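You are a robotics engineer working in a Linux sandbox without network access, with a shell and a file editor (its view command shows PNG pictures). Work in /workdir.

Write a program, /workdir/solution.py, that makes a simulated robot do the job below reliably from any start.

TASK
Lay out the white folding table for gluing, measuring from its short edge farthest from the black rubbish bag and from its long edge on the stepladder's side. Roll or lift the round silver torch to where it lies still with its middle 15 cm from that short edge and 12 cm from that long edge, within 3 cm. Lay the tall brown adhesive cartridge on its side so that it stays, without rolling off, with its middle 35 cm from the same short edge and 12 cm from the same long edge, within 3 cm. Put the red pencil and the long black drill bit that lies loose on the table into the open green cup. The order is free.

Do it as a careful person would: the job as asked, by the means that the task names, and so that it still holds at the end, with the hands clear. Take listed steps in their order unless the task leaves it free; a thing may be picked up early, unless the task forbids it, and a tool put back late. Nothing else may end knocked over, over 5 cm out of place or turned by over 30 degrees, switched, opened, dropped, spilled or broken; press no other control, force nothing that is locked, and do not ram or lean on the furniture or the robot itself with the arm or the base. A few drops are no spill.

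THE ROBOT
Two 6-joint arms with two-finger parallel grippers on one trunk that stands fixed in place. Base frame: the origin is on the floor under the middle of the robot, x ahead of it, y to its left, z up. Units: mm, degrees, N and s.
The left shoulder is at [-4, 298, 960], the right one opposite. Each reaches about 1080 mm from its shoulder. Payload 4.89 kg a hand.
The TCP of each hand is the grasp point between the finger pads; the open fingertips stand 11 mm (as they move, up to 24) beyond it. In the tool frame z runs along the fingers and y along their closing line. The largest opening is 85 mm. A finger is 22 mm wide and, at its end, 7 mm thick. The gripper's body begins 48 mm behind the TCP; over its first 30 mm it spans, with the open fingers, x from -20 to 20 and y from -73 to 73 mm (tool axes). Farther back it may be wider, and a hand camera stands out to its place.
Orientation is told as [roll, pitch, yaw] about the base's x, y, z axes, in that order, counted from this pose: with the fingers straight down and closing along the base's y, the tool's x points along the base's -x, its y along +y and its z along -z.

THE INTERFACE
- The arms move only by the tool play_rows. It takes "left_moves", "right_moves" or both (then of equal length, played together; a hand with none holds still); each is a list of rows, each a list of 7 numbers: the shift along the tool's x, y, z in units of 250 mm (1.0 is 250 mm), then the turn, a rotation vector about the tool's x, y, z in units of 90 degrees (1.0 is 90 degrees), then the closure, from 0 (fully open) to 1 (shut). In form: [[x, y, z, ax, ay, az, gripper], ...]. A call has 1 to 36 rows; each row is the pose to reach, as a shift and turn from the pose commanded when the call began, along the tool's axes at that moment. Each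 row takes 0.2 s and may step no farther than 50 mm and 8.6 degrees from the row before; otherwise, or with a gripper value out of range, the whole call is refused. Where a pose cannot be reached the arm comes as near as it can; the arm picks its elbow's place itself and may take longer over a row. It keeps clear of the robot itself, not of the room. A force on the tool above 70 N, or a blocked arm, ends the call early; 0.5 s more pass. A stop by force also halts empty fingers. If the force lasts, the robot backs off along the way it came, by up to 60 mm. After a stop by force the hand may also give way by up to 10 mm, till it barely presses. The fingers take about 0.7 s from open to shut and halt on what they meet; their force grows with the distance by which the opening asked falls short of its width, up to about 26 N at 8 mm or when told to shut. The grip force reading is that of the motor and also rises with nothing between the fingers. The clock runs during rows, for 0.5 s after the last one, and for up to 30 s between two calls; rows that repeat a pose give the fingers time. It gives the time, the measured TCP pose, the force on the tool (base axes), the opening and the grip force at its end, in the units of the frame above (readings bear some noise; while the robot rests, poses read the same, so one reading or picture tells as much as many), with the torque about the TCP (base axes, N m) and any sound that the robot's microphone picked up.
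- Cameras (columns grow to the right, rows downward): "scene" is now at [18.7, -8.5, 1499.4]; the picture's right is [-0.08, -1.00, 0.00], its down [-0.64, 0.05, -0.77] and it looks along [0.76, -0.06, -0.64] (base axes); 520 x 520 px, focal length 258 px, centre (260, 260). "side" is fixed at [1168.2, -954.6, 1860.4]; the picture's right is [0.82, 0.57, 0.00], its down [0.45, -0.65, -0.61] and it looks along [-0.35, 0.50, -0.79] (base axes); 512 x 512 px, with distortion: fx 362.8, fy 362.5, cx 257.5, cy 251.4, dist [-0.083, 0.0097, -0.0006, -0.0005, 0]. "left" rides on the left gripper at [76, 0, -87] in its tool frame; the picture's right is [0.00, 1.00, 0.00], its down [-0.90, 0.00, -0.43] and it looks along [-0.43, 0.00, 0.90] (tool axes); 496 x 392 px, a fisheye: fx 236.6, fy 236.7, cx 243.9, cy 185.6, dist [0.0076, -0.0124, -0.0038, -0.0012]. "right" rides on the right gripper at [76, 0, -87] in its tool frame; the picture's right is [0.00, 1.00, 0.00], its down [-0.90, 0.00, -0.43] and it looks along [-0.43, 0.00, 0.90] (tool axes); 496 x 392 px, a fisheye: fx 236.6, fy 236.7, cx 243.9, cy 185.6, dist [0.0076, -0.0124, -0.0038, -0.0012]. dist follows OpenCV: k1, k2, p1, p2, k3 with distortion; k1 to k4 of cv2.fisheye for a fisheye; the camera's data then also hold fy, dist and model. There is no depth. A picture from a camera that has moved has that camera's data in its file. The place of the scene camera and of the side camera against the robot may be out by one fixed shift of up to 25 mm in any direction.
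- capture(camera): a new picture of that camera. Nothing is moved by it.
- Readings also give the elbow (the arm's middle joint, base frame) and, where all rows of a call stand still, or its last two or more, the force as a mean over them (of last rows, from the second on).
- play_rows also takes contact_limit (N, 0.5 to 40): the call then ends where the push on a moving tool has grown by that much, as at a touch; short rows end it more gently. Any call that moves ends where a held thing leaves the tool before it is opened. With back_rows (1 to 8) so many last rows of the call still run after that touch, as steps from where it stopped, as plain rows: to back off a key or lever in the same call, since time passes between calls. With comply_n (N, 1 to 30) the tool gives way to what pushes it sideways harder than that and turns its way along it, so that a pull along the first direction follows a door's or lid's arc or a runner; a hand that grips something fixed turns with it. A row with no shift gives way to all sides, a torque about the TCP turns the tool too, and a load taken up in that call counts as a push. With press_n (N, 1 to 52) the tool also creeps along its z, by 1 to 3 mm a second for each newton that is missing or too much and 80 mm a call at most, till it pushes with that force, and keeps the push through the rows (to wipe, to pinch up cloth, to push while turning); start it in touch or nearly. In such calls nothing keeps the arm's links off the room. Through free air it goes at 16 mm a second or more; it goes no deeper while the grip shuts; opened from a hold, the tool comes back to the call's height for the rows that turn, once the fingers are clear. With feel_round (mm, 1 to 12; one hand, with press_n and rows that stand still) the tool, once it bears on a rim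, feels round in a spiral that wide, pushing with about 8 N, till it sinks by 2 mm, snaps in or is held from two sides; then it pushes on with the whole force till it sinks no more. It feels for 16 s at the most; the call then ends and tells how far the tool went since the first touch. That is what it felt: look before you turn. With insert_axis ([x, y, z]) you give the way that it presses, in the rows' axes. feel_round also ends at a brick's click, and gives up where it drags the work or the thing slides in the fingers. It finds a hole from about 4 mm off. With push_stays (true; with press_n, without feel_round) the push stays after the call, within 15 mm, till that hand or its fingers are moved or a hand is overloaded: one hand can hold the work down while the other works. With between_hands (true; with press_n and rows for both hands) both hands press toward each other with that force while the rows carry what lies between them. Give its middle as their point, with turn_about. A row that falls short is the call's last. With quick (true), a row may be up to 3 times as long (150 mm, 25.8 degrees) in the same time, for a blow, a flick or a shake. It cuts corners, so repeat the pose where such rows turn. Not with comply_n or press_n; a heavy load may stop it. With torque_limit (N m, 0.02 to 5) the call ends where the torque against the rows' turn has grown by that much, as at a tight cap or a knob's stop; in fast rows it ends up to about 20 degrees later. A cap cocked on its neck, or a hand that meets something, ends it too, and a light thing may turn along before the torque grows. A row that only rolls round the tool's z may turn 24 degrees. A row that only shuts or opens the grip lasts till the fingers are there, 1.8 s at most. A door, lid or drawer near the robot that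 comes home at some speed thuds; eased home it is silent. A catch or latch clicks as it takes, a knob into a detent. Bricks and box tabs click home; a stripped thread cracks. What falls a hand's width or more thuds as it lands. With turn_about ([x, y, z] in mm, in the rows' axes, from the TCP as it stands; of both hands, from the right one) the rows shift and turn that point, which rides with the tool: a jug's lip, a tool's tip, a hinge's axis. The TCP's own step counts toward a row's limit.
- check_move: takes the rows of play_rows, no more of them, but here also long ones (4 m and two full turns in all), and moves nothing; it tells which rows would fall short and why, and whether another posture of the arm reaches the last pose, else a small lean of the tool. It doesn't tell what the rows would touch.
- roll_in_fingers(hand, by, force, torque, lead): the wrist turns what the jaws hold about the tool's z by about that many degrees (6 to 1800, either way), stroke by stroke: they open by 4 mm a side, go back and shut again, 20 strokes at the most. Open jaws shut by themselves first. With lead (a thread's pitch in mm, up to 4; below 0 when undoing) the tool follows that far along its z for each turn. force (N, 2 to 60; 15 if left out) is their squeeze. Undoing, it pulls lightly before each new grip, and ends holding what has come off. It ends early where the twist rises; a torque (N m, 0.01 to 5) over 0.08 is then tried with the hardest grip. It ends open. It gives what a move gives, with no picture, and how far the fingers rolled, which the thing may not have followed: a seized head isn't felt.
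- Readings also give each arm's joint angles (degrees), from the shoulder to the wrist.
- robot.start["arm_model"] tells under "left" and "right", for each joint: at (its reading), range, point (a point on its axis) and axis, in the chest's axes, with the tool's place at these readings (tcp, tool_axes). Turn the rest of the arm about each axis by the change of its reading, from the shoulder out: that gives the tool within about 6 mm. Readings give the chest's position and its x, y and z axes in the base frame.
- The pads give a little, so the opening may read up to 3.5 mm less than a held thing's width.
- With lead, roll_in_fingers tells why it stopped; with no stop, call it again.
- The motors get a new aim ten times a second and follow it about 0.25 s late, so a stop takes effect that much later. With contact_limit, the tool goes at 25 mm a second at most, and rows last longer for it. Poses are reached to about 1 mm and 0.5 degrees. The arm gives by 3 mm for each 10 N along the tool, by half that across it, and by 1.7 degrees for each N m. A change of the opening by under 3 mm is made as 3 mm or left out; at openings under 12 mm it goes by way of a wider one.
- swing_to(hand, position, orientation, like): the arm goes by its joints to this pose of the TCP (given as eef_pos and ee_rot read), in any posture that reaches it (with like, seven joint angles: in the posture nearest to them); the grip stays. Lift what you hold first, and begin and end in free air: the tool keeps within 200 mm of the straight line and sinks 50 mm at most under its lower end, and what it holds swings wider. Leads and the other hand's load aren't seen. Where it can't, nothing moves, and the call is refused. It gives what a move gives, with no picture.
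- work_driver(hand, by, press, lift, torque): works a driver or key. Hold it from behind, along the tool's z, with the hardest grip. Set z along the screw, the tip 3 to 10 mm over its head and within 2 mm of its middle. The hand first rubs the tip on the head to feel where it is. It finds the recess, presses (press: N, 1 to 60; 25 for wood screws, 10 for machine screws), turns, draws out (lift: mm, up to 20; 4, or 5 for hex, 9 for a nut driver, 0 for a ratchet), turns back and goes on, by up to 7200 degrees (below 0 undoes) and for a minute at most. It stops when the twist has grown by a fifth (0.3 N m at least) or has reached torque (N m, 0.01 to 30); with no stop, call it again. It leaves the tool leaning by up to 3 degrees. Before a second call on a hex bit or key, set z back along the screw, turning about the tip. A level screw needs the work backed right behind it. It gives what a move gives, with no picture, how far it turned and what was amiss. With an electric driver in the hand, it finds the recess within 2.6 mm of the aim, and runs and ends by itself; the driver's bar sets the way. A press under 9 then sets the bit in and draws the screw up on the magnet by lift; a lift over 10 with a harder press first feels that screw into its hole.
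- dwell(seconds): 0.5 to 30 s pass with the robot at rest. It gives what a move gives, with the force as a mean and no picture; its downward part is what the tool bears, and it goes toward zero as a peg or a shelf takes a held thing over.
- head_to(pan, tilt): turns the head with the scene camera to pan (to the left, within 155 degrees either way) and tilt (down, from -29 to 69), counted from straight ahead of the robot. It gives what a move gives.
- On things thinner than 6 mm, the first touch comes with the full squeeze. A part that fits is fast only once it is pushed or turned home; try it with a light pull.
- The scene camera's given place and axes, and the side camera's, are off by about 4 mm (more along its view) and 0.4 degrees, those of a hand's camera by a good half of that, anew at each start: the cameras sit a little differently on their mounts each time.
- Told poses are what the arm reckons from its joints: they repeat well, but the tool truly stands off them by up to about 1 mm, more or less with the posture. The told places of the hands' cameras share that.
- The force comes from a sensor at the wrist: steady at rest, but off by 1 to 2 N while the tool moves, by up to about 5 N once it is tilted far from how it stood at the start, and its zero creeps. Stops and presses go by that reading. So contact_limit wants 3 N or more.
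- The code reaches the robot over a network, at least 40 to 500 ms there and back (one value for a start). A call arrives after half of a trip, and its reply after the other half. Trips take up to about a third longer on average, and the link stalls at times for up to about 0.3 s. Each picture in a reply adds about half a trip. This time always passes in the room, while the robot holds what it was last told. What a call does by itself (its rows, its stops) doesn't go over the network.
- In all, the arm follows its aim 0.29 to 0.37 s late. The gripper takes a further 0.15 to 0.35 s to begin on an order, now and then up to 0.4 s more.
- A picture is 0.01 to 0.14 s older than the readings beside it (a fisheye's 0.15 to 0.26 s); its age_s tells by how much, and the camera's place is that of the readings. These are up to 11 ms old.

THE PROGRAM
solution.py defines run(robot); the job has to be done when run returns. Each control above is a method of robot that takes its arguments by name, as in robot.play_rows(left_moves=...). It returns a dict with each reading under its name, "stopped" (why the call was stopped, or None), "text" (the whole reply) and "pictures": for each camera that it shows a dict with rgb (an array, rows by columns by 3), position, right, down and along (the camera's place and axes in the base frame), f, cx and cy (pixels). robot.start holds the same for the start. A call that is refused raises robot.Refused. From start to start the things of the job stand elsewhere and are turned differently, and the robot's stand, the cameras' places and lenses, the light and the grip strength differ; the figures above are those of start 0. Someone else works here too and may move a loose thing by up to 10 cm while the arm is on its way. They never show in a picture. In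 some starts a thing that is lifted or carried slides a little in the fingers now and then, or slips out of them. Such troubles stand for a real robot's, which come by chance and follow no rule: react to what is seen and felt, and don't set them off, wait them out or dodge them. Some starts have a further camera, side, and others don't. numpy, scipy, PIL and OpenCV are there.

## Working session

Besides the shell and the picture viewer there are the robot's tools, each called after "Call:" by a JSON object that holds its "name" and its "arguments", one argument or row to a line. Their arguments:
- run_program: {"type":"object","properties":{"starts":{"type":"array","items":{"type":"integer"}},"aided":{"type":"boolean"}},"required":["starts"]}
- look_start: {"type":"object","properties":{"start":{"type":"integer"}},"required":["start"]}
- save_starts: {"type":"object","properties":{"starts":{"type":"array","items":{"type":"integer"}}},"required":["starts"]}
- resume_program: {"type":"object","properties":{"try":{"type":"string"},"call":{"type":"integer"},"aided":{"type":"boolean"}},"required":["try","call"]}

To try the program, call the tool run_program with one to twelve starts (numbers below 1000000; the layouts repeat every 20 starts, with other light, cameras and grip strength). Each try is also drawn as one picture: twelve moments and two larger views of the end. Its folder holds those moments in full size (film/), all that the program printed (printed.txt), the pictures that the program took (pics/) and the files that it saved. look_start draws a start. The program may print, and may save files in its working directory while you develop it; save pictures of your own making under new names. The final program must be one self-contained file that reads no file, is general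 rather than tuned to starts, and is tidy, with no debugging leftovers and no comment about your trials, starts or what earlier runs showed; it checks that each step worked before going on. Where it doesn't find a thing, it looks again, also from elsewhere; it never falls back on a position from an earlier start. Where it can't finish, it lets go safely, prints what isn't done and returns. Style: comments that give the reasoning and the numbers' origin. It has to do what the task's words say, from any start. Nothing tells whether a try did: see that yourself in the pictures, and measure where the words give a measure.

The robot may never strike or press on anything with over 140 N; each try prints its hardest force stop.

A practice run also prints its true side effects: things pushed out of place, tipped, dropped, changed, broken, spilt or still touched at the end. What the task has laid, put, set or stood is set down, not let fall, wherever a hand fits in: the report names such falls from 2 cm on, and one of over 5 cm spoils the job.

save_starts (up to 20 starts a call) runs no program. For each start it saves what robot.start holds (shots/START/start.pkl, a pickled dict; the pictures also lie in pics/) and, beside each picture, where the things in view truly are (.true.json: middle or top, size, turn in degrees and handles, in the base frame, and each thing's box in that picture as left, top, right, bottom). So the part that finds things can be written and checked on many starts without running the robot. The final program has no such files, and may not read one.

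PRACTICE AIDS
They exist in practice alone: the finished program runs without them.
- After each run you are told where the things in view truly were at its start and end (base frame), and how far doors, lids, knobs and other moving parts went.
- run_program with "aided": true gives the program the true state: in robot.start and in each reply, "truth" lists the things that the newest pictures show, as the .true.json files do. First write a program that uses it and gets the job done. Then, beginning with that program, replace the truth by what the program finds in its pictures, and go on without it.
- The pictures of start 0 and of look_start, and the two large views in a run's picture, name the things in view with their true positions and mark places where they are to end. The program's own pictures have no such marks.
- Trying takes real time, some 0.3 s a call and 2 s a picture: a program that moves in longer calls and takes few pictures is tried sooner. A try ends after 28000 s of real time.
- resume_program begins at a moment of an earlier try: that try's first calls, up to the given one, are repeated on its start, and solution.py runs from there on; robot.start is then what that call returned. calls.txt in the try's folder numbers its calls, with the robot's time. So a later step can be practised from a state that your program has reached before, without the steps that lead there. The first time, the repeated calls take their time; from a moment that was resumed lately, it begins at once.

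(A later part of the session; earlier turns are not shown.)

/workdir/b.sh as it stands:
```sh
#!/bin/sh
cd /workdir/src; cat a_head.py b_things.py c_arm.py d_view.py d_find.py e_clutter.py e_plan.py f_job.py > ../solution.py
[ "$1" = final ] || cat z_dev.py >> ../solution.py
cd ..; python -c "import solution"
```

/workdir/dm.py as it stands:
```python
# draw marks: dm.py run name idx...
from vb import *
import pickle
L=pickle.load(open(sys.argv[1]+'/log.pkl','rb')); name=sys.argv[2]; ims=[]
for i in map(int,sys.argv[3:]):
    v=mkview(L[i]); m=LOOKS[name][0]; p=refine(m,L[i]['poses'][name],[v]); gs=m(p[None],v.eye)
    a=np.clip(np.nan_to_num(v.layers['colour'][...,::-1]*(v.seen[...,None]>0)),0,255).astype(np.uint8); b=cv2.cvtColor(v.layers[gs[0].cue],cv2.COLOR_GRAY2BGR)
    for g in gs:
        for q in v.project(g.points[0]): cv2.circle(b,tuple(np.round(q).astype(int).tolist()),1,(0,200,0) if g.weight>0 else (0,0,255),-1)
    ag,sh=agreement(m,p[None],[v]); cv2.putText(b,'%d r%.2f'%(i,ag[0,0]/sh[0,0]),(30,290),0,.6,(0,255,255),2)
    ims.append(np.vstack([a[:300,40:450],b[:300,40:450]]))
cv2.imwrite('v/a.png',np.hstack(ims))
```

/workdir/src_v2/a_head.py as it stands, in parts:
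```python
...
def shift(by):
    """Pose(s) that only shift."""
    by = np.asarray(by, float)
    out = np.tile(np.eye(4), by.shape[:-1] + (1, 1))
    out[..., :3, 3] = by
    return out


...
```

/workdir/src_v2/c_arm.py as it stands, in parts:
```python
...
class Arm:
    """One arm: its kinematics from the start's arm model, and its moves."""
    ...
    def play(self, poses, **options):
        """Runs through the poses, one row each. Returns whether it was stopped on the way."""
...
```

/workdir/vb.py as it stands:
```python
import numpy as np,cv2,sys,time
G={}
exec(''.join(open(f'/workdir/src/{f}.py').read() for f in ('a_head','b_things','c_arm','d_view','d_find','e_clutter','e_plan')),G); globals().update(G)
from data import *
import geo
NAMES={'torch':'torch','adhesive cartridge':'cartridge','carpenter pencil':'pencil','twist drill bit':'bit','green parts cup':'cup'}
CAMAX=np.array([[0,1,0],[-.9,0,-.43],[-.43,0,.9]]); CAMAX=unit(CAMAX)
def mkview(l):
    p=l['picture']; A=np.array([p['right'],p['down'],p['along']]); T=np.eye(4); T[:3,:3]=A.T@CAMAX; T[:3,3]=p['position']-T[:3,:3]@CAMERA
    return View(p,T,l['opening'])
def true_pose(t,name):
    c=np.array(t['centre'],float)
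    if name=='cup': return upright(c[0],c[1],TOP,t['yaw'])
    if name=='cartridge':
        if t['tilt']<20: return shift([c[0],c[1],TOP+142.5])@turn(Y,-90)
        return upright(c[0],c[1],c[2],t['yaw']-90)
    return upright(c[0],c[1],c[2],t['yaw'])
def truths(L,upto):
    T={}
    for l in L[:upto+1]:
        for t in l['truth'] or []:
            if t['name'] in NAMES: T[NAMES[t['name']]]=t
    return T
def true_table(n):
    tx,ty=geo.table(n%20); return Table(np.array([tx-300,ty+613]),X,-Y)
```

Call:
{"name": "run_program", "arguments": {
  "starts": [22,25,26,28,44,49],
  "aided": true
}}

```text
start 22: the program ran to its end; ended at 525 s after 294 calls; force stops 0; side effects: none; picture: runs/016_start22/film.png
truly, at the start (base frame, mm): torch middle [698.0, 420.0, 902.0], turned 0.0 degrees; adhesive cartridge middle [817.0, -9.0, 1022.0], turned 176.0 degrees; carpenter pencil middle [688.0, -64.0, 883.0], turned -20.0 degrees; green parts cup middle [596.0, 53.0, 935.0], turned 5.0 degrees; twist drill bit middle [573.0, -425.0, 884.0], turned 61.0 degrees; lid middle [830.0, -115.0, 1120.0], turned -115.0 degrees; impact driver middle [680.0, -450.0, 1018.0], turned 10.0 degrees; cedar shim middle [660.0, -135.0, 884.0], turned 6.0 degrees; cedar shim middle [665.0, -175.0, 884.0], turned 9.0 degrees; impact driver direction switch middle [691.0, -452.0, 1039.0], slid to 0.0 (shut 0.0, open 7.0); impact driver trigger middle [713.0, -444.0, 1025.0], slid to -0.0 (shut 0.0, open 8.0)
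truly, at the end (base frame, mm): torch middle [668.0, 363.0, 902.0], turned 0.0 degrees; folding table top [844.0, -100.0, 880.0], turned -90.0 degrees; adhesive cartridge middle [646.0, 153.0, 904.0], turned -135.0 degrees; carpenter pencil middle [591.0, 30.0, 940.0], turned -40.0 degrees; green parts cup middle [601.0, 22.0, 935.0], turned 4.0 degrees; twist drill bit middle [601.0, 22.0, 900.0], turned -131.0 degrees; impact driver middle [680.0, -450.0, 1018.0], turned 10.0 degrees; impact driver direction switch middle [691.0, -452.0, 1039.0], slid to 0.0 (shut 0.0, open 7.0); impact driver trigger middle [713.0, -444.0, 1025.0], slid to -0.0 (shut 0.0, open 8.0); impact driver chuck middle [759.0, -436.0, 1071.0], turned to 0.0 degrees (shut 0.0, open 360.0); impact driver battery middle [685.0, -449.0, 908.0], turned 10.0 degrees; impact driver battery release catch middle [744.0, -439.0, 908.0], turned to -0.0 degrees (shut 0.0, open 14.0)
truly, parts that move: impact driver direction switch slides from 0 (shut) to 7 (open) mm: 0 at the start, 0 to 0 on the way, 0 at the end; impact driver trigger slides from 0 (shut) to 8 (open) mm: -0 at the start, -0 to -0 on the way, -0 at the end; impact driver chuck turns from 0 (shut) to 360 (open) degrees: 0 at the start, 0 to 0 on the way, 0 at the end; impact driver battery release catch turns from 0 (shut) to 14 (open) degrees: -0 at the start, -0 to -0 on the way, -0 at the end; open hinge carton front flap turns from 0 (shut) to 120 (open) degrees: 62 at the start, 61.7 to 62 on the way, 61.7 at the end; organizer left latch turns from 0 (shut) to 60 (open) degrees: 0 at the start, 0 to 0 on the way, 0 at the end; open hinge carton right flap turns from 0 (shut) to 120 (open) degrees: 92 at the start, 92 to 92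 on the way, 92 at the end; organizer right latch turns from 0 (shut) to 60 (open) degrees: 0 at the start, 0 to 0 on the way, 0 at the end
Trying again: the bit is not where it was.
Trying again: the cup is not where it was.
Trying again: the pencil is not where it was.
The table is laid out.

start 25: the program ran to its end; ended at 412 s after 239 calls; force stops 0; side effects: none; picture: runs/016_start25/film.png
truly, at the start (base frame, mm): torch middle [754.0, 258.0, 902.0], turned 0.0 degrees; folding table top [894.0, -200.0, 880.0], turned -90.0 degrees; adhesive cartridge middle [918.0, -114.0, 1022.0], turned 88.0 degrees; carpenter pencil middle [690.0, -177.0, 883.0], turned 3.0 degrees; green parts cup middle [689.0, -14.0, 935.0], turned 86.0 degrees; twist drill bit middle [625.0, -410.0, 884.0], turned -86.0 degrees
truly, at the end (base frame, mm): torch middle [721.0, 262.0, 902.0], turned 0.0 degrees; folding table top [894.0, -200.0, 880.0], turned -90.0 degrees; adhesive cartridge middle [711.0, 54.0, 904.0], turned 56.0 degrees; carpenter pencil middle [677.0, -35.0, 950.0], turned 131.0 degrees; green parts cup middle [676.0, -33.0, 935.0], turned 86.0 degrees; twist drill bit middle [675.0, -33.0, 900.0], turned -49.0 degrees; impact driver middle [730.0, -550.0, 1018.0], turned 10.0 degrees; impact driver direction switch middle [741.0, -552.0, 1039.0], slid to 0.0 (shut 0.0, open 7.0); impact driver trigger middle [763.0, -544.0, 1025.0], slid to -0.0 (shut 0.0, open 8.0); impact driver chuck middle [809.0, -536.0, 1071.0], turned to 0.0 degrees (shut 0.0, open 360.0); impact driver battery middle [735.0, -549.0, 908.0], turned 10.0 degrees
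truly, parts that move: impact driver direction switch slides from 0 (shut) to 7 (open) mm: 0 at the start, 0 to 0 on the way, 0 at the end; impact driver trigger slides from 0 (shut) to 8 (open) mm: -0 at the start, -0 to -0 on the way, -0 at the end; impact driver chuck turns from 0 (shut) to 360 (open) degrees: 0 at the start, 0 to 0 on the way, 0 at the end; open hinge carton front flap turns from 0 (shut) to 120 (open) degrees: 62 at the start, 61.8 to 62 on the way, 61.8 at the end; open hinge carton right flap turns from 0 (shut) to 120 (open) degrees: 92 at the start, 92 to 92 on the way, 92 at the end; impact driver battery release catch turns from 0 (shut) to 14 (open) degrees: -0 at the start, -0 to -0 on the way, -0 at the end; organizer right latch turns from 0 (shut) to 60 (open) degrees: 0 at the start, 0 to 0 on the way, 0 at the end; organizer left latch turns from 0 (shut) to 60 (open) degrees: 0 at the start, 0 to 0 on the way, 0 at the end
Trying again: the bit is not where it was.
The table is laid out.

start 26: the program ran to its end; ended at 503 s after 260 calls; force stops 0; side effects: none; picture: runs/016_start26/film.png
truly, at the start (base frame, mm): torch middle [747.0, 215.0, 902.0], turned 0.0 degrees; folding table top [894.0, -200.0, 880.0], turned -90.0 degrees; adhesive cartridge middle [917.0, -102.0, 1022.0], turned 98.0 degrees; carpenter pencil middle [738.0, -164.0, 883.0], turned -20.0 degrees; green parts cup middle [658.0, 25.0, 935.0], turned -166.0 degrees; twist drill bit middle [625.0, -410.0, 884.0], turned -86.0 degrees; cedar shim middle [710.0, -235.0, 884.0], turned 6.0 degrees; lid middle [880.0, -215.0, 1120.0], turned -115.0 degrees; cedar shim middle [715.0, -275.0, 884.0], turned 9.0 degrees;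 water bottle middle [880.0, -215.0, 1001.0], turned -115.0 degrees; plinth clip pack middle [755.0, -390.0, 896.0], turned 22.0 degrees; impact driver middle [730.0, -550.0, 1018.0], turned 10.0 degrees; impact driver direction switch middle [741.0, -552.0, 1039.0], slid to 0.0 (shut 0.0, open 7.0); organizer left latch middle [857.0, -340.0, 957.0], turned to 0.0 degrees (shut 0.0, open 60.0)
truly, at the end (base frame, mm): torch middle [720.0, 263.0, 902.0], turned 0.0 degrees; folding table top [894.0, -200.0, 880.0], turned -90.0 degrees; adhesive cartridge middle [708.0, 53.0, 903.0], turned -151.0 degrees; carpenter pencil middle [641.0, -17.0, 940.0], turned 81.0 degrees; green parts cup middle [654.0, -9.0, 935.0], turned -157.0 degrees; twist drill bit middle [654.0, -9.0, 900.0], turned -112.0 degrees; impact driver middle [730.0, -550.0, 1018.0], turned 10.0 degrees; impact driver direction switch middle [741.0, -552.0, 1039.0], slid to 0.0 (shut 0.0, open 7.0); impact driver trigger middle [763.0, -544.0, 1025.0], slid to -0.0 (shut 0.0, open 8.0); impact driver chuck middle [809.0, -536.0, 1071.0], turned to 0.0 degrees (shut 0.0, open 360.0); impact driver battery middle [735.0, -549.0, 908.0], turned 10.0 degrees
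truly, parts that move: impact driver direction switch slides from 0 (shut) to 7 (open) mm: 0 at the start, 0 to 0 on the way, 0 at the end; organizer left latch turns from 0 (shut) to 60 (open) degrees: 0 at the start, 0 to 0 on the way, 0 at the end; impact driver trigger slides from 0 (shut) to 8 (open) mm: -0 at the start, -0 to -0 on the way, -0 at the end; impact driver chuck turns from 0 (shut) to 360 (open) degrees: 0 at the start, 0 to 0 on the way, 0 at the end; open hinge carton front flap turns from 0 (shut) to 120 (open) degrees: 62 at the start, 61.7 to 62 on the way, 61.7 at the end; open hinge carton right flap turns from 0 (shut) to 120 (open) degrees: 92 at the start, 92 to 92 on the way, 92 at the end; impact driver battery release catch turns from 0 (shut) to 14 (open) degrees: -0 at the start, -0 to -0 on the way, -0 at the end; organizer right latch turns from 0 (shut) to 60 (open) degrees: 0 at the start, 0 to 0 on the way, 0 at the end
Trying again: the pencil slipped out of the fingers.
Trying again: the pencil slipped out of the fingers.
The table is laid out.

start 28: the program ran to its end; ended at 538 s after 322 calls; force stops 0; side effects: none; picture: runs/016_start28/film.png
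truly, at the start (base frame, mm): torch middle [787.0, 291.0, 902.0], turned 0.0 degrees; folding table top [894.0, -200.0, 880.0], turned -90.0 degrees; adhesive cartridge middle [890.0, -101.0, 1022.0], turned 75.0 degrees; carpenter pencil middle [738.0, -164.0, 883.0], turned -20.0 degrees; green parts cup middle [668.0, -33.0, 935.0], turned 101.0 degrees; twist drill bit middle [625.0, -410.0, 884.0], turned -86.0 degrees; lid middle [880.0, -215.0, 1120.0], turned -115.0 degrees; cedar shim middle [710.0, -235.0, 884.0], turned 6.0 degrees; cedar shim middle [715.0, -275.0, 884.0], turned 9.0 degrees; impact driver middle [730.0, -550.0, 1018.0], turned 10.0 degrees; plinth clip pack middle [755.0, -390.0, 896.0], turned 22.0 degrees; impact driver direction switch middle [741.0, -552.0, 1039.0], slid to 0.0 (shut 0.0, open 7.0); water bottle middle [880.0, -215.0, 1001.0], turned -115.0 degrees; organizer left latch middle [857.0, -340.0, 957.0], turned to 0.0 degrees (shut 0.0, open 60.0); impact driver trigger middle [763.0, -544.0, 1025.0], slid to -0.0 (shut 0.0, open 8.0)
truly, at the end (base frame, mm): torch middle [717.0, 263.0, 902.0], turned 0.0 degrees; folding table top [894.0, -200.0, 880.0], turned -90.0 degrees; adhesive cartridge middle [700.0, 60.0, 904.0], turned -130.0 degrees; carpenter pencil middle [654.0, -39.0, 939.0], turned 67.0 degrees; green parts cup middle [667.0, -34.0, 935.0], turned 101.0 degrees; twist drill bit middle [668.0, -34.0, 900.0], turned -124.0 degrees; impact driver middle [730.0, -550.0, 1018.0], turned 10.0 degrees; impact driver trigger middle [763.0, -544.0, 1025.0], slid to -0.0 (shut 0.0, open 8.0); impact driver chuck middle [809.0, -536.0, 1071.0], turned to 0.0 degrees (shut 0.0, open 360.0); impact driver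 battery middle [735.0, -549.0, 908.0], turned 10.0 degrees
truly, parts that move: impact driver direction switch slides from 0 (shut) to 7 (open) mm: 0 at the start, 0 to 0 on the way, 0 at the end; organizer left latch turns from 0 (shut) to 60 (open) degrees: 0 at the start, 0 to 0 on the way, 0 at the end; impact driver trigger slides from 0 (shut) to 8 (open) mm: -0 at the start, -0 to -0 on the way, -0 at the end; impact driver chuck turns from 0 (shut) to 360 (open) degrees: 0 at the start, 0 to 0 on the way, 0 at the end; open hinge carton front flap turns from 0 (shut) to 120 (open) degrees: 62 at the start, 61.8 to 62 on the way, 61.8 at the end; open hinge carton right flap turns from 0 (shut) to 120 (open) degrees: 92 at the start, 92 to 92 on the way, 92 at the end; organizer right latch turns from 0 (shut) to 60 (open) degrees: 0 at the start, 0 to 0 on the way, 0 at the end; impact driver battery release catch turns from 0 (shut) to 14 (open) degrees: -0 at the start, -0 to -0 on the way, -0 at the end
Trying again: the cup is not where it was.
Trying again: the cartridge is not where it was.
The table is laid out.

start 44: the program ran to its end; ended at 482 s after 251 calls; force stops 0; side effects: none; picture: runs/016_start44/film.png
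truly, at the start (base frame, mm): torch middle [668.0, 360.0, 902.0], turned 0.0 degrees; folding table top [844.0, -200.0, 880.0], turned -90.0 degrees; adhesive cartridge middle [778.0, -111.0, 1022.0], turned 115.0 degrees; carpenter pencil middle [641.0, -183.0, 883.0], turned -176.0 degrees; green parts cup middle [603.0, 43.0, 935.0], turned -89.0 degrees; twist drill bit middle [575.0, -410.0, 884.0], turned -86.0 degrees
truly, at the end (base frame, mm): torch middle [664.0, 264.0, 902.0], turned 0.0 degrees; folding table top [844.0, -200.0, 880.0], turned -90.0 degrees; adhesive cartridge middle [660.0, 54.0, 904.0], turned 25.0 degrees; carpenter pencil middle [574.0, 0.0, 937.0], turned -131.0 degrees; green parts cup middle [582.0, 5.0, 935.0], turned -89.0 degrees; twist drill bit middle [582.0, 5.0, 899.0], turned -44.0 degrees; impact driver middle [680.0, -550.0, 1018.0], turned 10.0 degrees; impact driver trigger middle [713.0, -544.0, 1025.0], slid to -0.0 (shut 0.0, open 8.0); impact driver chuck middle [759.0, -536.0, 1071.0], turned to 0.0 degrees (shut 0.0, open 360.0); impact driver battery middle [685.0, -549.0, 908.0], turned 10.0 degrees; plinth clip pack middle [705.0, -390.0, 896.0], turned 22.0 degrees; impact driver battery release catch middle [744.0, -539.0, 908.0], turned to -0.0 degrees (shut 0.0, open 14.0); organizer right latch middle [802.0, -470.0, 957.0], turned to 0.0 degrees (shut 0.0, open 60.0)
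truly, parts that move: impact driver trigger slides from 0 (shut) to 8 (open) mm: -0 at the start, -0 to -0 on the way, -0 at the end; impact driver chuck turns from 0 (shut) to 360 (open) degrees: 0 at the start, 0 to 0 on the way, 0 at the end; impact driver battery release catch turns from 0 (shut) to 14 (open) degrees: -0 at the start, -0 to -0 on the way, -0 at the end; organizer right latch turns from 0 (shut) to 60 (open) degrees: 0 at the start, 0 to 0 on the way, 0 at the end; open hinge carton front flap turns from 0 (shut) to 120 (open) degrees: 62 at the start, 61.7 to 62 on the way, 61.7 at the end; impact driver direction switch slides from 0 (shut) to 7 (open) mm: 0 at the start, 0 to 0 on the way, 0 at the end; open hinge carton right flap turns from 0 (shut) to 120 (open) degrees: 92 at the start, 92 to 92 on the way, 92 at the end; organizer left latch turns from 0 (shut) to 60 (open) degrees: 0 at the start, 0 to 0 on the way, 0 at the end
Trying again: the pencil slipped out of the fingers.
The table is laid out.

start 49: the program ran to its end; ended at 421 s after 230 calls; force stops 0; side effects: none; picture: runs/016_start49/film.png
truly, at the start (base frame, mm): torch middle [776.0, 374.0, 902.0], turned 0.0 degrees; adhesive cartridge middle [860.0, -14.0, 1022.0], turned 121.0 degrees; carpenter pencil middle [738.0, -64.0, 883.0], turned -20.0 degrees; green parts cup middle [732.0, 73.0, 935.0], turned -141.0 degrees; twist drill bit middle [625.0, -310.0, 884.0], turned -86.0 degrees; cedar shim middle [710.0, -135.0, 884.0], turned 6.0 degrees; cedar shim middle [715.0, -175.0, 884.0], turned 9.0 degrees
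truly, at the end (base frame, mm): torch middle [718.0, 366.0, 902.0], turned -1.0 degrees; folding table top [894.0, -100.0, 880.0], turned -90.0 degrees; adhesive cartridge middle [698.0, 166.0, 903.0], turned 170.0 degrees; carpenter pencil middle [750.0, 61.0, 950.0], turned -87.0 degrees; green parts cup middle [751.0, 58.0, 935.0], turned -131.0 degrees; twist drill bit middle [751.0, 58.0, 900.0], turned -86.0 degrees; impact driver middle [730.0, -450.0, 1018.0], turned 10.0 degrees; impact driver direction switch middle [741.0, -452.0, 1039.0], slid to 0.0 (shut 0.0, open 7.0); impact driver trigger middle [763.0, -444.0, 1025.0], slid to -0.0 (shut 0.0, open 8.0); impact driver chuck middle [809.0, -436.0, 1071.0], turned to 0.0 degrees (shut 0.0, open 360.0); impact driver battery middle [735.0, -449.0, 908.0], turned 10.0 degrees
truly, parts that move: impact driver direction switch slides from 0 (shut) to 7 (open) mm: 0 at the start, 0 to 0 on the way, 0 at the end; impact driver trigger slides from 0 (shut) to 8 (open) mm: -0 at the start, -0 to -0 on the way, -0 at the end; impact driver chuck turns from 0 (shut) to 360 (open) degrees: 0 at the start, 0 to 0 on the way, 0 at the end; open hinge carton front flap turns from 0 (shut) to 120 (open) degrees: 62 at the start, 61.7 to 62 on the way, 61.7 at the end; organizer left latch turns from 0 (shut) to 60 (open) degrees: 0 at the start, 0 to 0 on the way, 0 at the end; open hinge carton right flap turns from 0 (shut) to 120 (open) degrees: 92 at the start, 92 to 92 on the way, 92 at the end; impact driver battery release catch turns from 0 (shut) to 14 (open) degrees: -0 at the start, -0 to -0 on the way, -0 at the end; organizer right latch turns from 0 (shut) to 60 (open) degrees: 0 at the start, 0 to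 0 on the way, 0 at the end
The table is laid out.
```

```bash
cd /workdir && cat > tb.sh <<'E'
#!/bin/sh
# troubles of runs, with context
for r in "$@"; do echo "== $r"; grep -v "^   #\|moved cedar\|moved hinge\|moved cam\|^  recheck\|^  plan\|^      moved" $r/log.txt | grep -B${B:-2} -A${A:-3} "^Trying\|REJECT\|nowhere\|^Not in\|^Giving" | cut -c1-110; grep "^HANDLE" $r/log.txt | sed 's/HANDLE //; s/ cost//' | tr '\n' ','; echo; grep "inhand" $r/log.txt | awk '!s[$2]++' ; done
E
chmod +x tb.sh; ./tb.sh runs/016_start*
```

```text
== runs/016_start22
  glance bit r 0.88 s 1.00 d 5 1 at [ 569. -430.  884.] yaw 62 ERR -4 -5 1
  glance bit r -0.00 s 1.00  None
Trying again: the bit is not where it was.
  incup bit None 
  locate bit 3 q 0.80  at [ 575. -522.  884.] yaw 61 ERR -1 -6 0
HANDLE bit right cost 9
--
  glance cup r 0.37 s 0.42 d 0 0 at [598.  50. 880.] yaw 5 ERR 2 -3 0
  glance cup r 0.27 s 0.80  None
Trying again: the cup is not where it was.
  locate cup 3 q 0.89  at [599.  52. 880.] yaw 5 ERR 3 -1 -0
  incup pencil None 
  locate pencil 3 q 0.91  at [691. -71. 884.] yaw -21 ERR 2 -4 -0
--
  glance pencil r 0.86 s 1.00 d 4 0 at [693. -67. 884.] yaw -21 ERR 4 -0 -0
  glance pencil r 0.77 s 1.00 d 17 0 at [708. -73. 884.] yaw -21 ERR 19 -6 -0
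Trying again: the pencil is not where it was.
  incup pencil None 
  locate pencil 3 q 0.85  at [691. -71. 884.] yaw -21 ERR 2 -4 0
HANDLE pencil right cost 11
torch left 1,bit right 9,bit right 9,pencil right 89,cup left 53,pencil right 11,pencil right 11,cup left 8,cartridge left 39,
== runs/016_start25
  glance bit r 0.83 s 1.00 d 2 0 at [ 625. -411.  884.] yaw 94 ERR -0 -1 -0
  glance bit r 0.17 s 1.00  None
Trying again: the bit is not where it was.
  incup bit None 
  locate bit 3 q 0.80  at [ 628. -468.  884.] yaw 94 ERR 0 -1 -0
HANDLE bit right cost 45
torch left 1,bit right 10,bit right 45,pencil right 20,cup left 55,cartridge left 45,cup right 11,
== runs/016_start26
  glance pencil r 0.90 s 1.00 d 4 0 at [ 735. -161.  884.] yaw -20 ERR -3 3 -0
  inhand pencil [  26.   -8. -106.] o 0.0 tilt 0 vs 9
Trying again: the pencil slipped out of the fingers.
  incup pencil None 
  locate pencil 3 q 0.86  at [ 738. -164.  884.] yaw -22 ERR 3 -2 -1
HANDLE pencil left cost 12
--
  glance pencil r 0.91 s 1.00 d 7 0 at [ 733. -159.  884.] yaw -22 ERR -2 3 -1
  inhand pencil [  32.    4. -134.] o 0.0 tilt 0 vs 16
Trying again: the pencil slipped out of the fingers.
  incup pencil None 
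  locate pencil 3 q 0.89  at [ 713. -141.  884.] yaw -17 ERR -1 1 1
HANDLE pencil left cost 17
torch left 1,bit right 7,pencil left 12,pencil left 12,pencil left 17,cup right 64,cartridge left 117,cup right 40,
  inhand pencil [  26.   -8. -106.] o 0.0 tilt 0 vs 9
== runs/016_start28
  glance cup r 0.22 s 0.23 d 0 0 at [670. -34. 880.] yaw 10 ERR 2 -1 -1
  glance cup r 0.33 s 0.73  None
Trying again: the cup is not where it was.
  locate cup 3 q 0.86  at [671. -33. 880.] yaw 11 ERR 3 0 0
  incup pencil None 
  locate pencil 3 q 0.90  at [ 740. -165.  884.] yaw -21 ERR 2 -1 -0
--
  glance cartridge r 0.92 s 1.00 d 4 0 at [ 891. -105. 1022.] yaw 0 ERR 1 -4 0
  glance cartridge r 0.20 s 0.84  None
Trying again: the cartridge is not where it was.
  locate cartridge 3 q 0.12 REJECT at [ 969. -139.  904.] yaw -21 ERR 79 -38 -6
  locate cartridge 43 q 0.94  at [ 888. -102. 1022.] yaw 0 ERR -2 -1 0
HANDLE cartridge left cost 115
  glance cartridge r 0.98 s 1.00 d 5 0 at [ 892. -106. 1022.] yaw 0 ERR 2 -5 0
torch left 1,bit right 12,pencil left 82,pencil left 92,cartridge left 115,cartridge left 115,
== runs/016_start44
  glance pencil r 0.86 s 1.00 d 5 0 at [ 644. -183.  884.] yaw -175 ERR 3 -0 1
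  inhand pencil [ -18.   31. -110.] o 0.0 tilt 0 vs 9
Trying again: the pencil slipped out of the fingers.
  incup pencil None 
  locate pencil 3 q 0.88  at [ 639. -176.  884.] yaw -178 ERR 1 3 0
HANDLE pencil left cost 17
torch left 1,bit right 15,pencil left 39,pencil left 17,cup left 70,cartridge left 207,cup right 52,
  inhand pencil [ -18.   31. -110.] o 0.0 tilt 0 vs 9
== runs/016_start49
torch left 1,bit right 14,pencil right 10,cup right 60,cartridge left 158,cup left 18,
```

```bash
cd /workdir && grep -B9 -A2 "inhand pencil" runs/016_start26/log.txt | grep -v "capture\|glance\|moved hinge\|moved cam\|moved cedar" | cut -c1-140 | head -40;  grep -B9 -A2 "inhand pencil" runs/016_start44/log.txt | grep -v "capture\|glance\|moved hinge\|moved cam\|moved cedar" | cut -c1-140; for r in 22 28; do grep -B12 "Trying again: the c\|Trying again: the pencil" runs/016_start$r/log.txt | grep "pic \|Trying\|moved c[ua][pr]" | cut -c1-100; done; grep "plan pencil" runs/016_start26/log.txt runs/016_start44/log.txt | cut -c1-190
```

```text
   #132 211.3 left 5r [684.5, -143.2, 952.9] [0.1, -30.1, -20.4] F [0.9, 0.6, -0.6] o 33.9 5  
   #134 214.2 left 5r [683.3, -142.1, 906.9] [0.1, -30.1, -20.9] F [0.5, 1.0, -1.0] o 33.9 5  
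   #136 216.2 left 3r [683.3, -142.1, 907.1] [0.1, -30.1, -20.9] F [0.6, 0.7, -0.8] o 14.1   
   #137 220.2 left 28r [673.6, -123.7, 970.2] [-6.3, -23.4, -12.4] F [0.7, 1.0, -1.3] o 0.0  STOP stopped in row 5 (left hand): the held thi
   #138 223.1 left 4r [673.6, -123.5, 1020.7] [-6.2, -23.3, -12.5] F [0.2, 1.2, -1.5] o 0.0 5  
  inhand pencil [  26.   -8. -106.] o 0.0 tilt 0 vs 9
Trying again: the pencil slipped out of the fingers.
   #139 229.2 left 27r [455.4, 503.9, 1234.8] [-0.2, -14.9, 0.0] F [0.0, 0.4, -0.9] o 84.8   
--
   #151 260.2 left 5r [681.8, -138.8, 907.1] [-0.1, -30.3, -21.4] F [0.5, 0.2, -0.3] o 33.9 5  
   #153 262.3 left 3r [681.8, -138.9, 907.1] [-0.1, -30.3, -21.4] F [0.5, 0.8, -0.6] o 14.1   
      moved pencil [738.0, -164.0, 883.0] -> [735.0, -161.0, 884.0] -22.0 0
   #154 266.5 left 28r [664.4, -106.7, 1005.6] [-10.4, -17.2, -6.3] F [0.3, 1.0, -0.9] o 0.0  STOP stopped in row 7 (left hand): the held th
      moved pencil [735.0, -161.0, 884.0] -> [714.0, -142.0, 883.0] -18.0 0
   #155 269.5 left 4r [664.3, -107.0, 1055.6] [-10.4, -17.1, -6.2] F [0.9, 0.6, -1.2] o 0.0 5  
  inhand pencil [  32.    4. -134.] o 0.0 tilt 0 vs 16
Trying again: the pencil slipped out of the fingers.
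   #156 273.6 left 17r [625.3, -189.2, 1219.5] [0.0, 25.0, 89.8] F [-1.0, 1.3, -0.2] o 84.8   
   #139 228.1 left 5r [573.0, -186.8, 903.7] [0.0, 52.0, -176.0] F [0.4, -0.5, 1.4] o 34.4 5  
   #141 230.4 left 3r [573.0, -186.8, 903.9] [0.1, 52.0, -176.0] F [0.4, -0.8, 1.4] o 14.0   
   #142 234.6 left 26r [570.0, -153.8, 975.6] [0.7, 42.9, -173.5] F [-0.1, -0.6, 1.1] o 0.0  STOP stopped in row 5 (left hand): the held thi
      moved pencil [641.0, -183.0, 883.0] -> [638.0, -179.0, 883.0] -178.0 0
   #143 237.6 left 4r [570.2, -153.4, 1026.0] [0.7, 42.9, -173.5] F [-1.2, -0.4, 1.4] o 0.0 5  
  inhand pencil [ -18.   31. -110.] o 0.0 tilt 0 vs 9
Trying again: the pencil slipped out of the fingers.
   #144 243.2 left 24r [464.3, 451.5, 1218.1] [5.2, -13.8, -14.8] F [-0.2, -0.9, -0.4] o 85.2   
   #164 capture right pic 71 glance cup
Trying again: the cup is not where it was.
   #205 capture right pic 84 glance pencil
   #207 capture right pic 85 glance pencil
   #209 capture right pic 86 glance pencil
Trying again: the pencil is not where it was.
   #145 capture left pic 62 glance cup
Trying again: the cup is not where it was.
   #189 capture left pic 77 glance cartridge
   #191 capture left pic 78 glance cartridge
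   #193 capture left pic 79 glance cartridge
Trying again: the cartridge is not where it was.
runs/016_start26/log.txt:  plan pencil left cost 12 grip [-59.  -0.  24.] [ 0.5   0.   -0.87] toolz [ 0.47 -0.17 -0.87] put [ 67. 393.  95.] [ 0.14  0.24 -0.96] toolz [-0.34 -0.61 -0.72] 3.2
runs/016_start26/log.txt:  plan pencil left cost 12 grip [-59.  -0.  24.] [ 0.5   0.   -0.87] toolz [ 0.46 -0.19 -0.87] put [ 67. 393.  95.] [ 0.14  0.24 -0.96] toolz [-0.34 -0.61 -0.72] 2.9
runs/016_start26/log.txt:  plan pencil left cost 17 grip [-52.  -0.  24.] [ 0.26  0.   -0.97] toolz [ 0.25 -0.08 -0.97] put [ 67. 393.  95.] [ 0.14  0.24 -0.96] toolz [-0.42 -0.75 -0.52] 2.4
runs/016_start44/log.txt:  plan pencil left cost 39 grip [69.  0. 21.] [-0.79  0.   -0.62] toolz [ 0.79  0.06 -0.62] put [ 59. 372.  80.] [-0.19 -0.2   0.96] toolz [-0.25 -0.27 -0.93] 3.2s
runs/016_start44/log.txt:  plan pencil left cost 17 grip [65. -0. 23.] [-0.67  0.   -0.74] toolz [ 0.67  0.03 -0.74] put [ 59. 372.  80.] [-0.19 -0.2   0.96] toolz [-0.36 -0.39 -0.85] 3.1s
```

```bash
cd /workdir && sed -n 133,140p runs/016_start26/calls.txt | cut -c1-160; grep -h -i "slip\|held thi" runs/00[89]*/*.txt runs/01[012]*/*.txt | cut -c1-150 | sort | uniq -c | head -12; cat > exp_slip.py <<'E'

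def run(robot):
    arm=Arm(robot,'left'); arm.asked=0
    def tell(r):
        t=[t for t in r['truth'] if t['name']=='carpenter pencil']
        print(r['clock'],r['left_eef_pos'][2],r['left_opening'],r['left_finger_force'],r['left_wrist_force'][2],t and (t[0]['centre'],t[0]['tilt'],t[0]['yaw']))
    class S:
        def play_rows(s,**k): r=robot.play_rows(**k); tell(r); return r
    arm.robot=S()
    for dz in (0,5,5,10,10,10,10,20,20):
        arm.play([shift(Z*dz)@arm.pose]*2)
E
cat src/a_head.py src/b_things.py src/c_arm.py exp_slip.py > solution.py
```

```text
133 211.4 s capture
134 214.2 s play_rows
135 214.3 s capture
136 216.2 s play_rows
137 220.2 s play_rows
138 223.1 s play_rows
139 229.2 s play_rows
140 232.8 s play_rows
      1    #11 32.8 right 2r [568.3, -534.9, 947.0] [0.0, 51.9, -104.2] F [0.7, 0.1, 0.6] o 0.0  ['stopped in row 2 (right hand): the held thing left the tool
      1    #133 273.7 left 2r [743.4, 333.1, 959.7] [0.2, 0.0, 0.3] F [0.1, 0.0, 0.2] o 0.0  ['stopped in row 1 (left hand): the held thing left the tool; the
      1    #63 126.7 right 2r [571.0, -535.6, 993.1] [0.5, 52.0, -102.5] F [-0.1, 0.7, 0.5] o 0.0  ['stopped in row 2 (right hand): the held thing left the to
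      1    #65 122.0 right 36r [589.1, -465.1, 1153.7] [13.3, 40.2, -71.2] F [-0.4, 0.4, 0.8] o 0.0  ['heard: thud', 'stopped in row 18 (right hand): the held
      1    #89 210.9 right 27r [589.8, -313.1, 982.5] [-4.7, -18.0, -81.4] F [0.1, 0.6, 0.1] o 0.0  ['stopped in row 8 (right hand): the held thing left the t
      2 the bit slipped out of the fingers
```

Call:
{"name": "resume_program", "arguments": {
  "try": "016_start26",
  "call": 136,
  "aided": true
}}

```text
start 26: the program ran to its end; ended at 226 s after 9 calls; force stops 0; side effects: none; picture: runs/017_start26/film.png
truly, at the start (base frame, mm): torch middle [747.0, 215.0, 902.0], turned 0.0 degrees; folding table top [894.0, -200.0, 880.0], turned -90.0 degrees; adhesive cartridge middle [917.0, -102.0, 1022.0], turned 98.0 degrees; carpenter pencil middle [738.0, -164.0, 883.0], turned -20.0 degrees; green parts cup middle [658.0, 25.0, 935.0], turned -166.0 degrees; twist drill bit middle [625.0, -410.0, 884.0], turned -86.0 degrees; cedar shim middle [710.0, -235.0, 884.0], turned 6.0 degrees; lid middle [880.0, -215.0, 1120.0], turned -115.0 degrees; cedar shim middle [715.0, -275.0, 884.0], turned 9.0 degrees; water bottle middle [880.0, -215.0, 1001.0], turned -115.0 degrees; plinth clip pack middle [755.0, -390.0, 896.0], turned 22.0 degrees; impact driver middle [730.0, -550.0, 1018.0], turned 10.0 degrees; impact driver direction switch middle [741.0, -552.0, 1039.0], slid to 0.0 (shut 0.0, open 7.0); organizer left latch middle [857.0, -340.0, 957.0], turned to 0.0 degrees (shut 0.0, open 60.0)
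truly, at the end (base frame, mm): torch middle [720.0, 263.0, 902.0], turned 0.0 degrees; adhesive cartridge middle [917.0, -102.0, 1022.0], turned 98.0 degrees; carpenter pencil middle [736.0, -162.0, 883.0], turned -21.0 degrees; green parts cup middle [658.0, 25.0, 935.0], turned -166.0 degrees; twist drill bit middle [658.0, 25.0, 900.0], turned -121.0 degrees; cedar shim middle [710.0, -235.0, 884.0], turned 6.0 degrees; cedar shim middle [715.0, -275.0, 884.0], turned 9.0 degrees; water bottle middle [880.0, -215.0, 1001.0], turned -115.0 degrees; lid middle [880.0, -215.0, 1120.0], turned -115.0 degrees; hinge leaflet middle [870.0, 5.0, 880.0], its own corners [[784.0, 40.0, 880.0], [811.0, -67.0, 880.0], [956.0, -30.0, 880.0], [930.0, 76.0, 881.0]], 100% lying open; organizer left latch middle [857.0, -340.0, 957.0], turned to 0.0 degrees (shut 0.0, open 60.0); plinth clip pack middle [755.0, -390.0, 896.0], turned 22.0 degrees; folding table middle [894.0, -200.0, 440.0], turned -91.0 degrees; hinge pack middle [840.0, 102.0, 893.0], turned 1.0 degrees; hinge mounting plate middle [909.0, -325.0, 889.0], turned -92.0 degrees; hinge pack middle [860.0, 125.0, 919.0], turned 9.0 degrees
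truly, parts that move: impact driver direction switch slides from 0 (shut) to 7 (open) mm: 0 at the start, 0 to 0 on the way, 0 at the end; organizer left latch turns from 0 (shut) to 60 (open) degrees: 0 at the start, 0 to 0 on the way, 0 at the end; impact driver trigger slides from 0 (shut) to 8 (open) mm: -0 at the start, -0 to -0 on the way, -0 at the end; impact driver chuck turns from 0 (shut) to 360 (open) degrees: 0 at the start, 0 to 0 on the way, 0 at the end; open hinge carton front flap turns from 0 (shut) to 120 (open) degrees: 62 at the start, 61.9 to 62 on the way, 61.9 at the end; open hinge carton right flap turns from 0 (shut) to 120 (open) degrees: 92 at the start, 92 to 92 on the way, 92 at the end; impact driver battery release catch turns from 0 (shut) to 14 (open) degrees: -0 at the start, -0 to -0 on the way, -0 at the end; organizer right latch turns from 0 (shut) to 60 (open) degrees: 0 at the start, 0 to 0 on the way, 0 at the end
217.3 907.0 14.1 30.6 -0.8 ([738.0, -163.0, 884.0], 0, -21.0)
218.4 912.2 14.1 30.6 -1.3 ([738.0, -163.0, 889.0], 0, -21.0)
219.6 917.1 14.1 31.0 -1.4 ([738.0, -163.0, 894.0], 0, -21.0)
220.8 927.1 0.0 25.1 -1.3 ([736.0, -162.0, 883.0], 0, -21.0)
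221.9 937.5 0.0 25.1 -1.7 ([736.0, -162.0, 883.0], 0, -21.0)
223.0 947.4 0.0 25.1 -1.6 ([736.0, -162.0, 883.0], 0, -21.0)
224.2 957.1 0.0 24.8 -1.6 ([736.0, -162.0, 883.0], 0, -21.0)
225.3 977.3 0.0 24.8 -1.3 ([736.0, -162.0, 883.0], 0, -21.0)
226.4 997.0 0.0 25.1 -1.5 ([736.0, -162.0, 883.0], 0, -21.0)
```

```bash
cd /workdir && ./b.sh && python dm.py runs/016_start22 cup 70 71 && cp v/a.png v/b1.png && python dm.py runs/016_start28 cup 61 62 && cp v/a.png v/b2.png && python dm.py runs/016_start28 cartridge 79 80 81 82 && cp v/a.png v/a2.png && python -c "
import cv2,numpy as np
cv2.imwrite('v/a1.png',np.hstack([cv2.imread('v/b1.png'),cv2.imread('v/b2.png')]))"; sed -n '/pic 79 /,/REJECT/p' runs/016_start28/log.txt | cut -c1-110
```

```text
   #193 capture left pic 79 glance cartridge
  glance cartridge r 0.20 s 0.84  None
   #194 355.4 left 6r [890.7, -6.0, 1088.0] [-0.2, 65.1, 89.9] F [-0.4, 0.7, 0.7] o 66.2   
Trying again: the cartridge is not where it was.
   #195 360.7 left 23r [458.6, 505.9, 1236.3] [0.1, -15.0, -0.4] F [-0.5, -0.5, -0.5] o 85.1   
   #196 364.6 right 16r [742.1, -152.2, 1219.3] [0.0, -19.9, 30.1] F [0.2, -1.6, -0.3] o 85.1   
   #197 capture right pic 80 look_round
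      moved hinge mounting plate [908.0, -373.0, 889.0] -> [909.0, -325.0, 889.0] -92.0 0
   #198 366.3 left 4r [456.7, 504.1, 1235.3] [0.1, -15.0, 0.2] F [-0.9, -0.5, 0.2] o 85.1   
   #199 368.4 right 7r [835.7, -101.9, 1220.0] [-0.3, -19.9, 0.2] F [1.2, 0.0, 0.7] o 85.1   
   #200 capture right pic 81 look_round
   #201 370.7 right 7r [756.0, -2.7, 1220.0] [0.2, -20.1, 0.0] F [0.7, -0.6, 0.2] o 85.1   
   #202 capture right pic 82 look_round
  locate cartridge 3 q 0.12 REJECT at [ 969. -139.  904.] yaw -21 ERR 79 -38 -6
```

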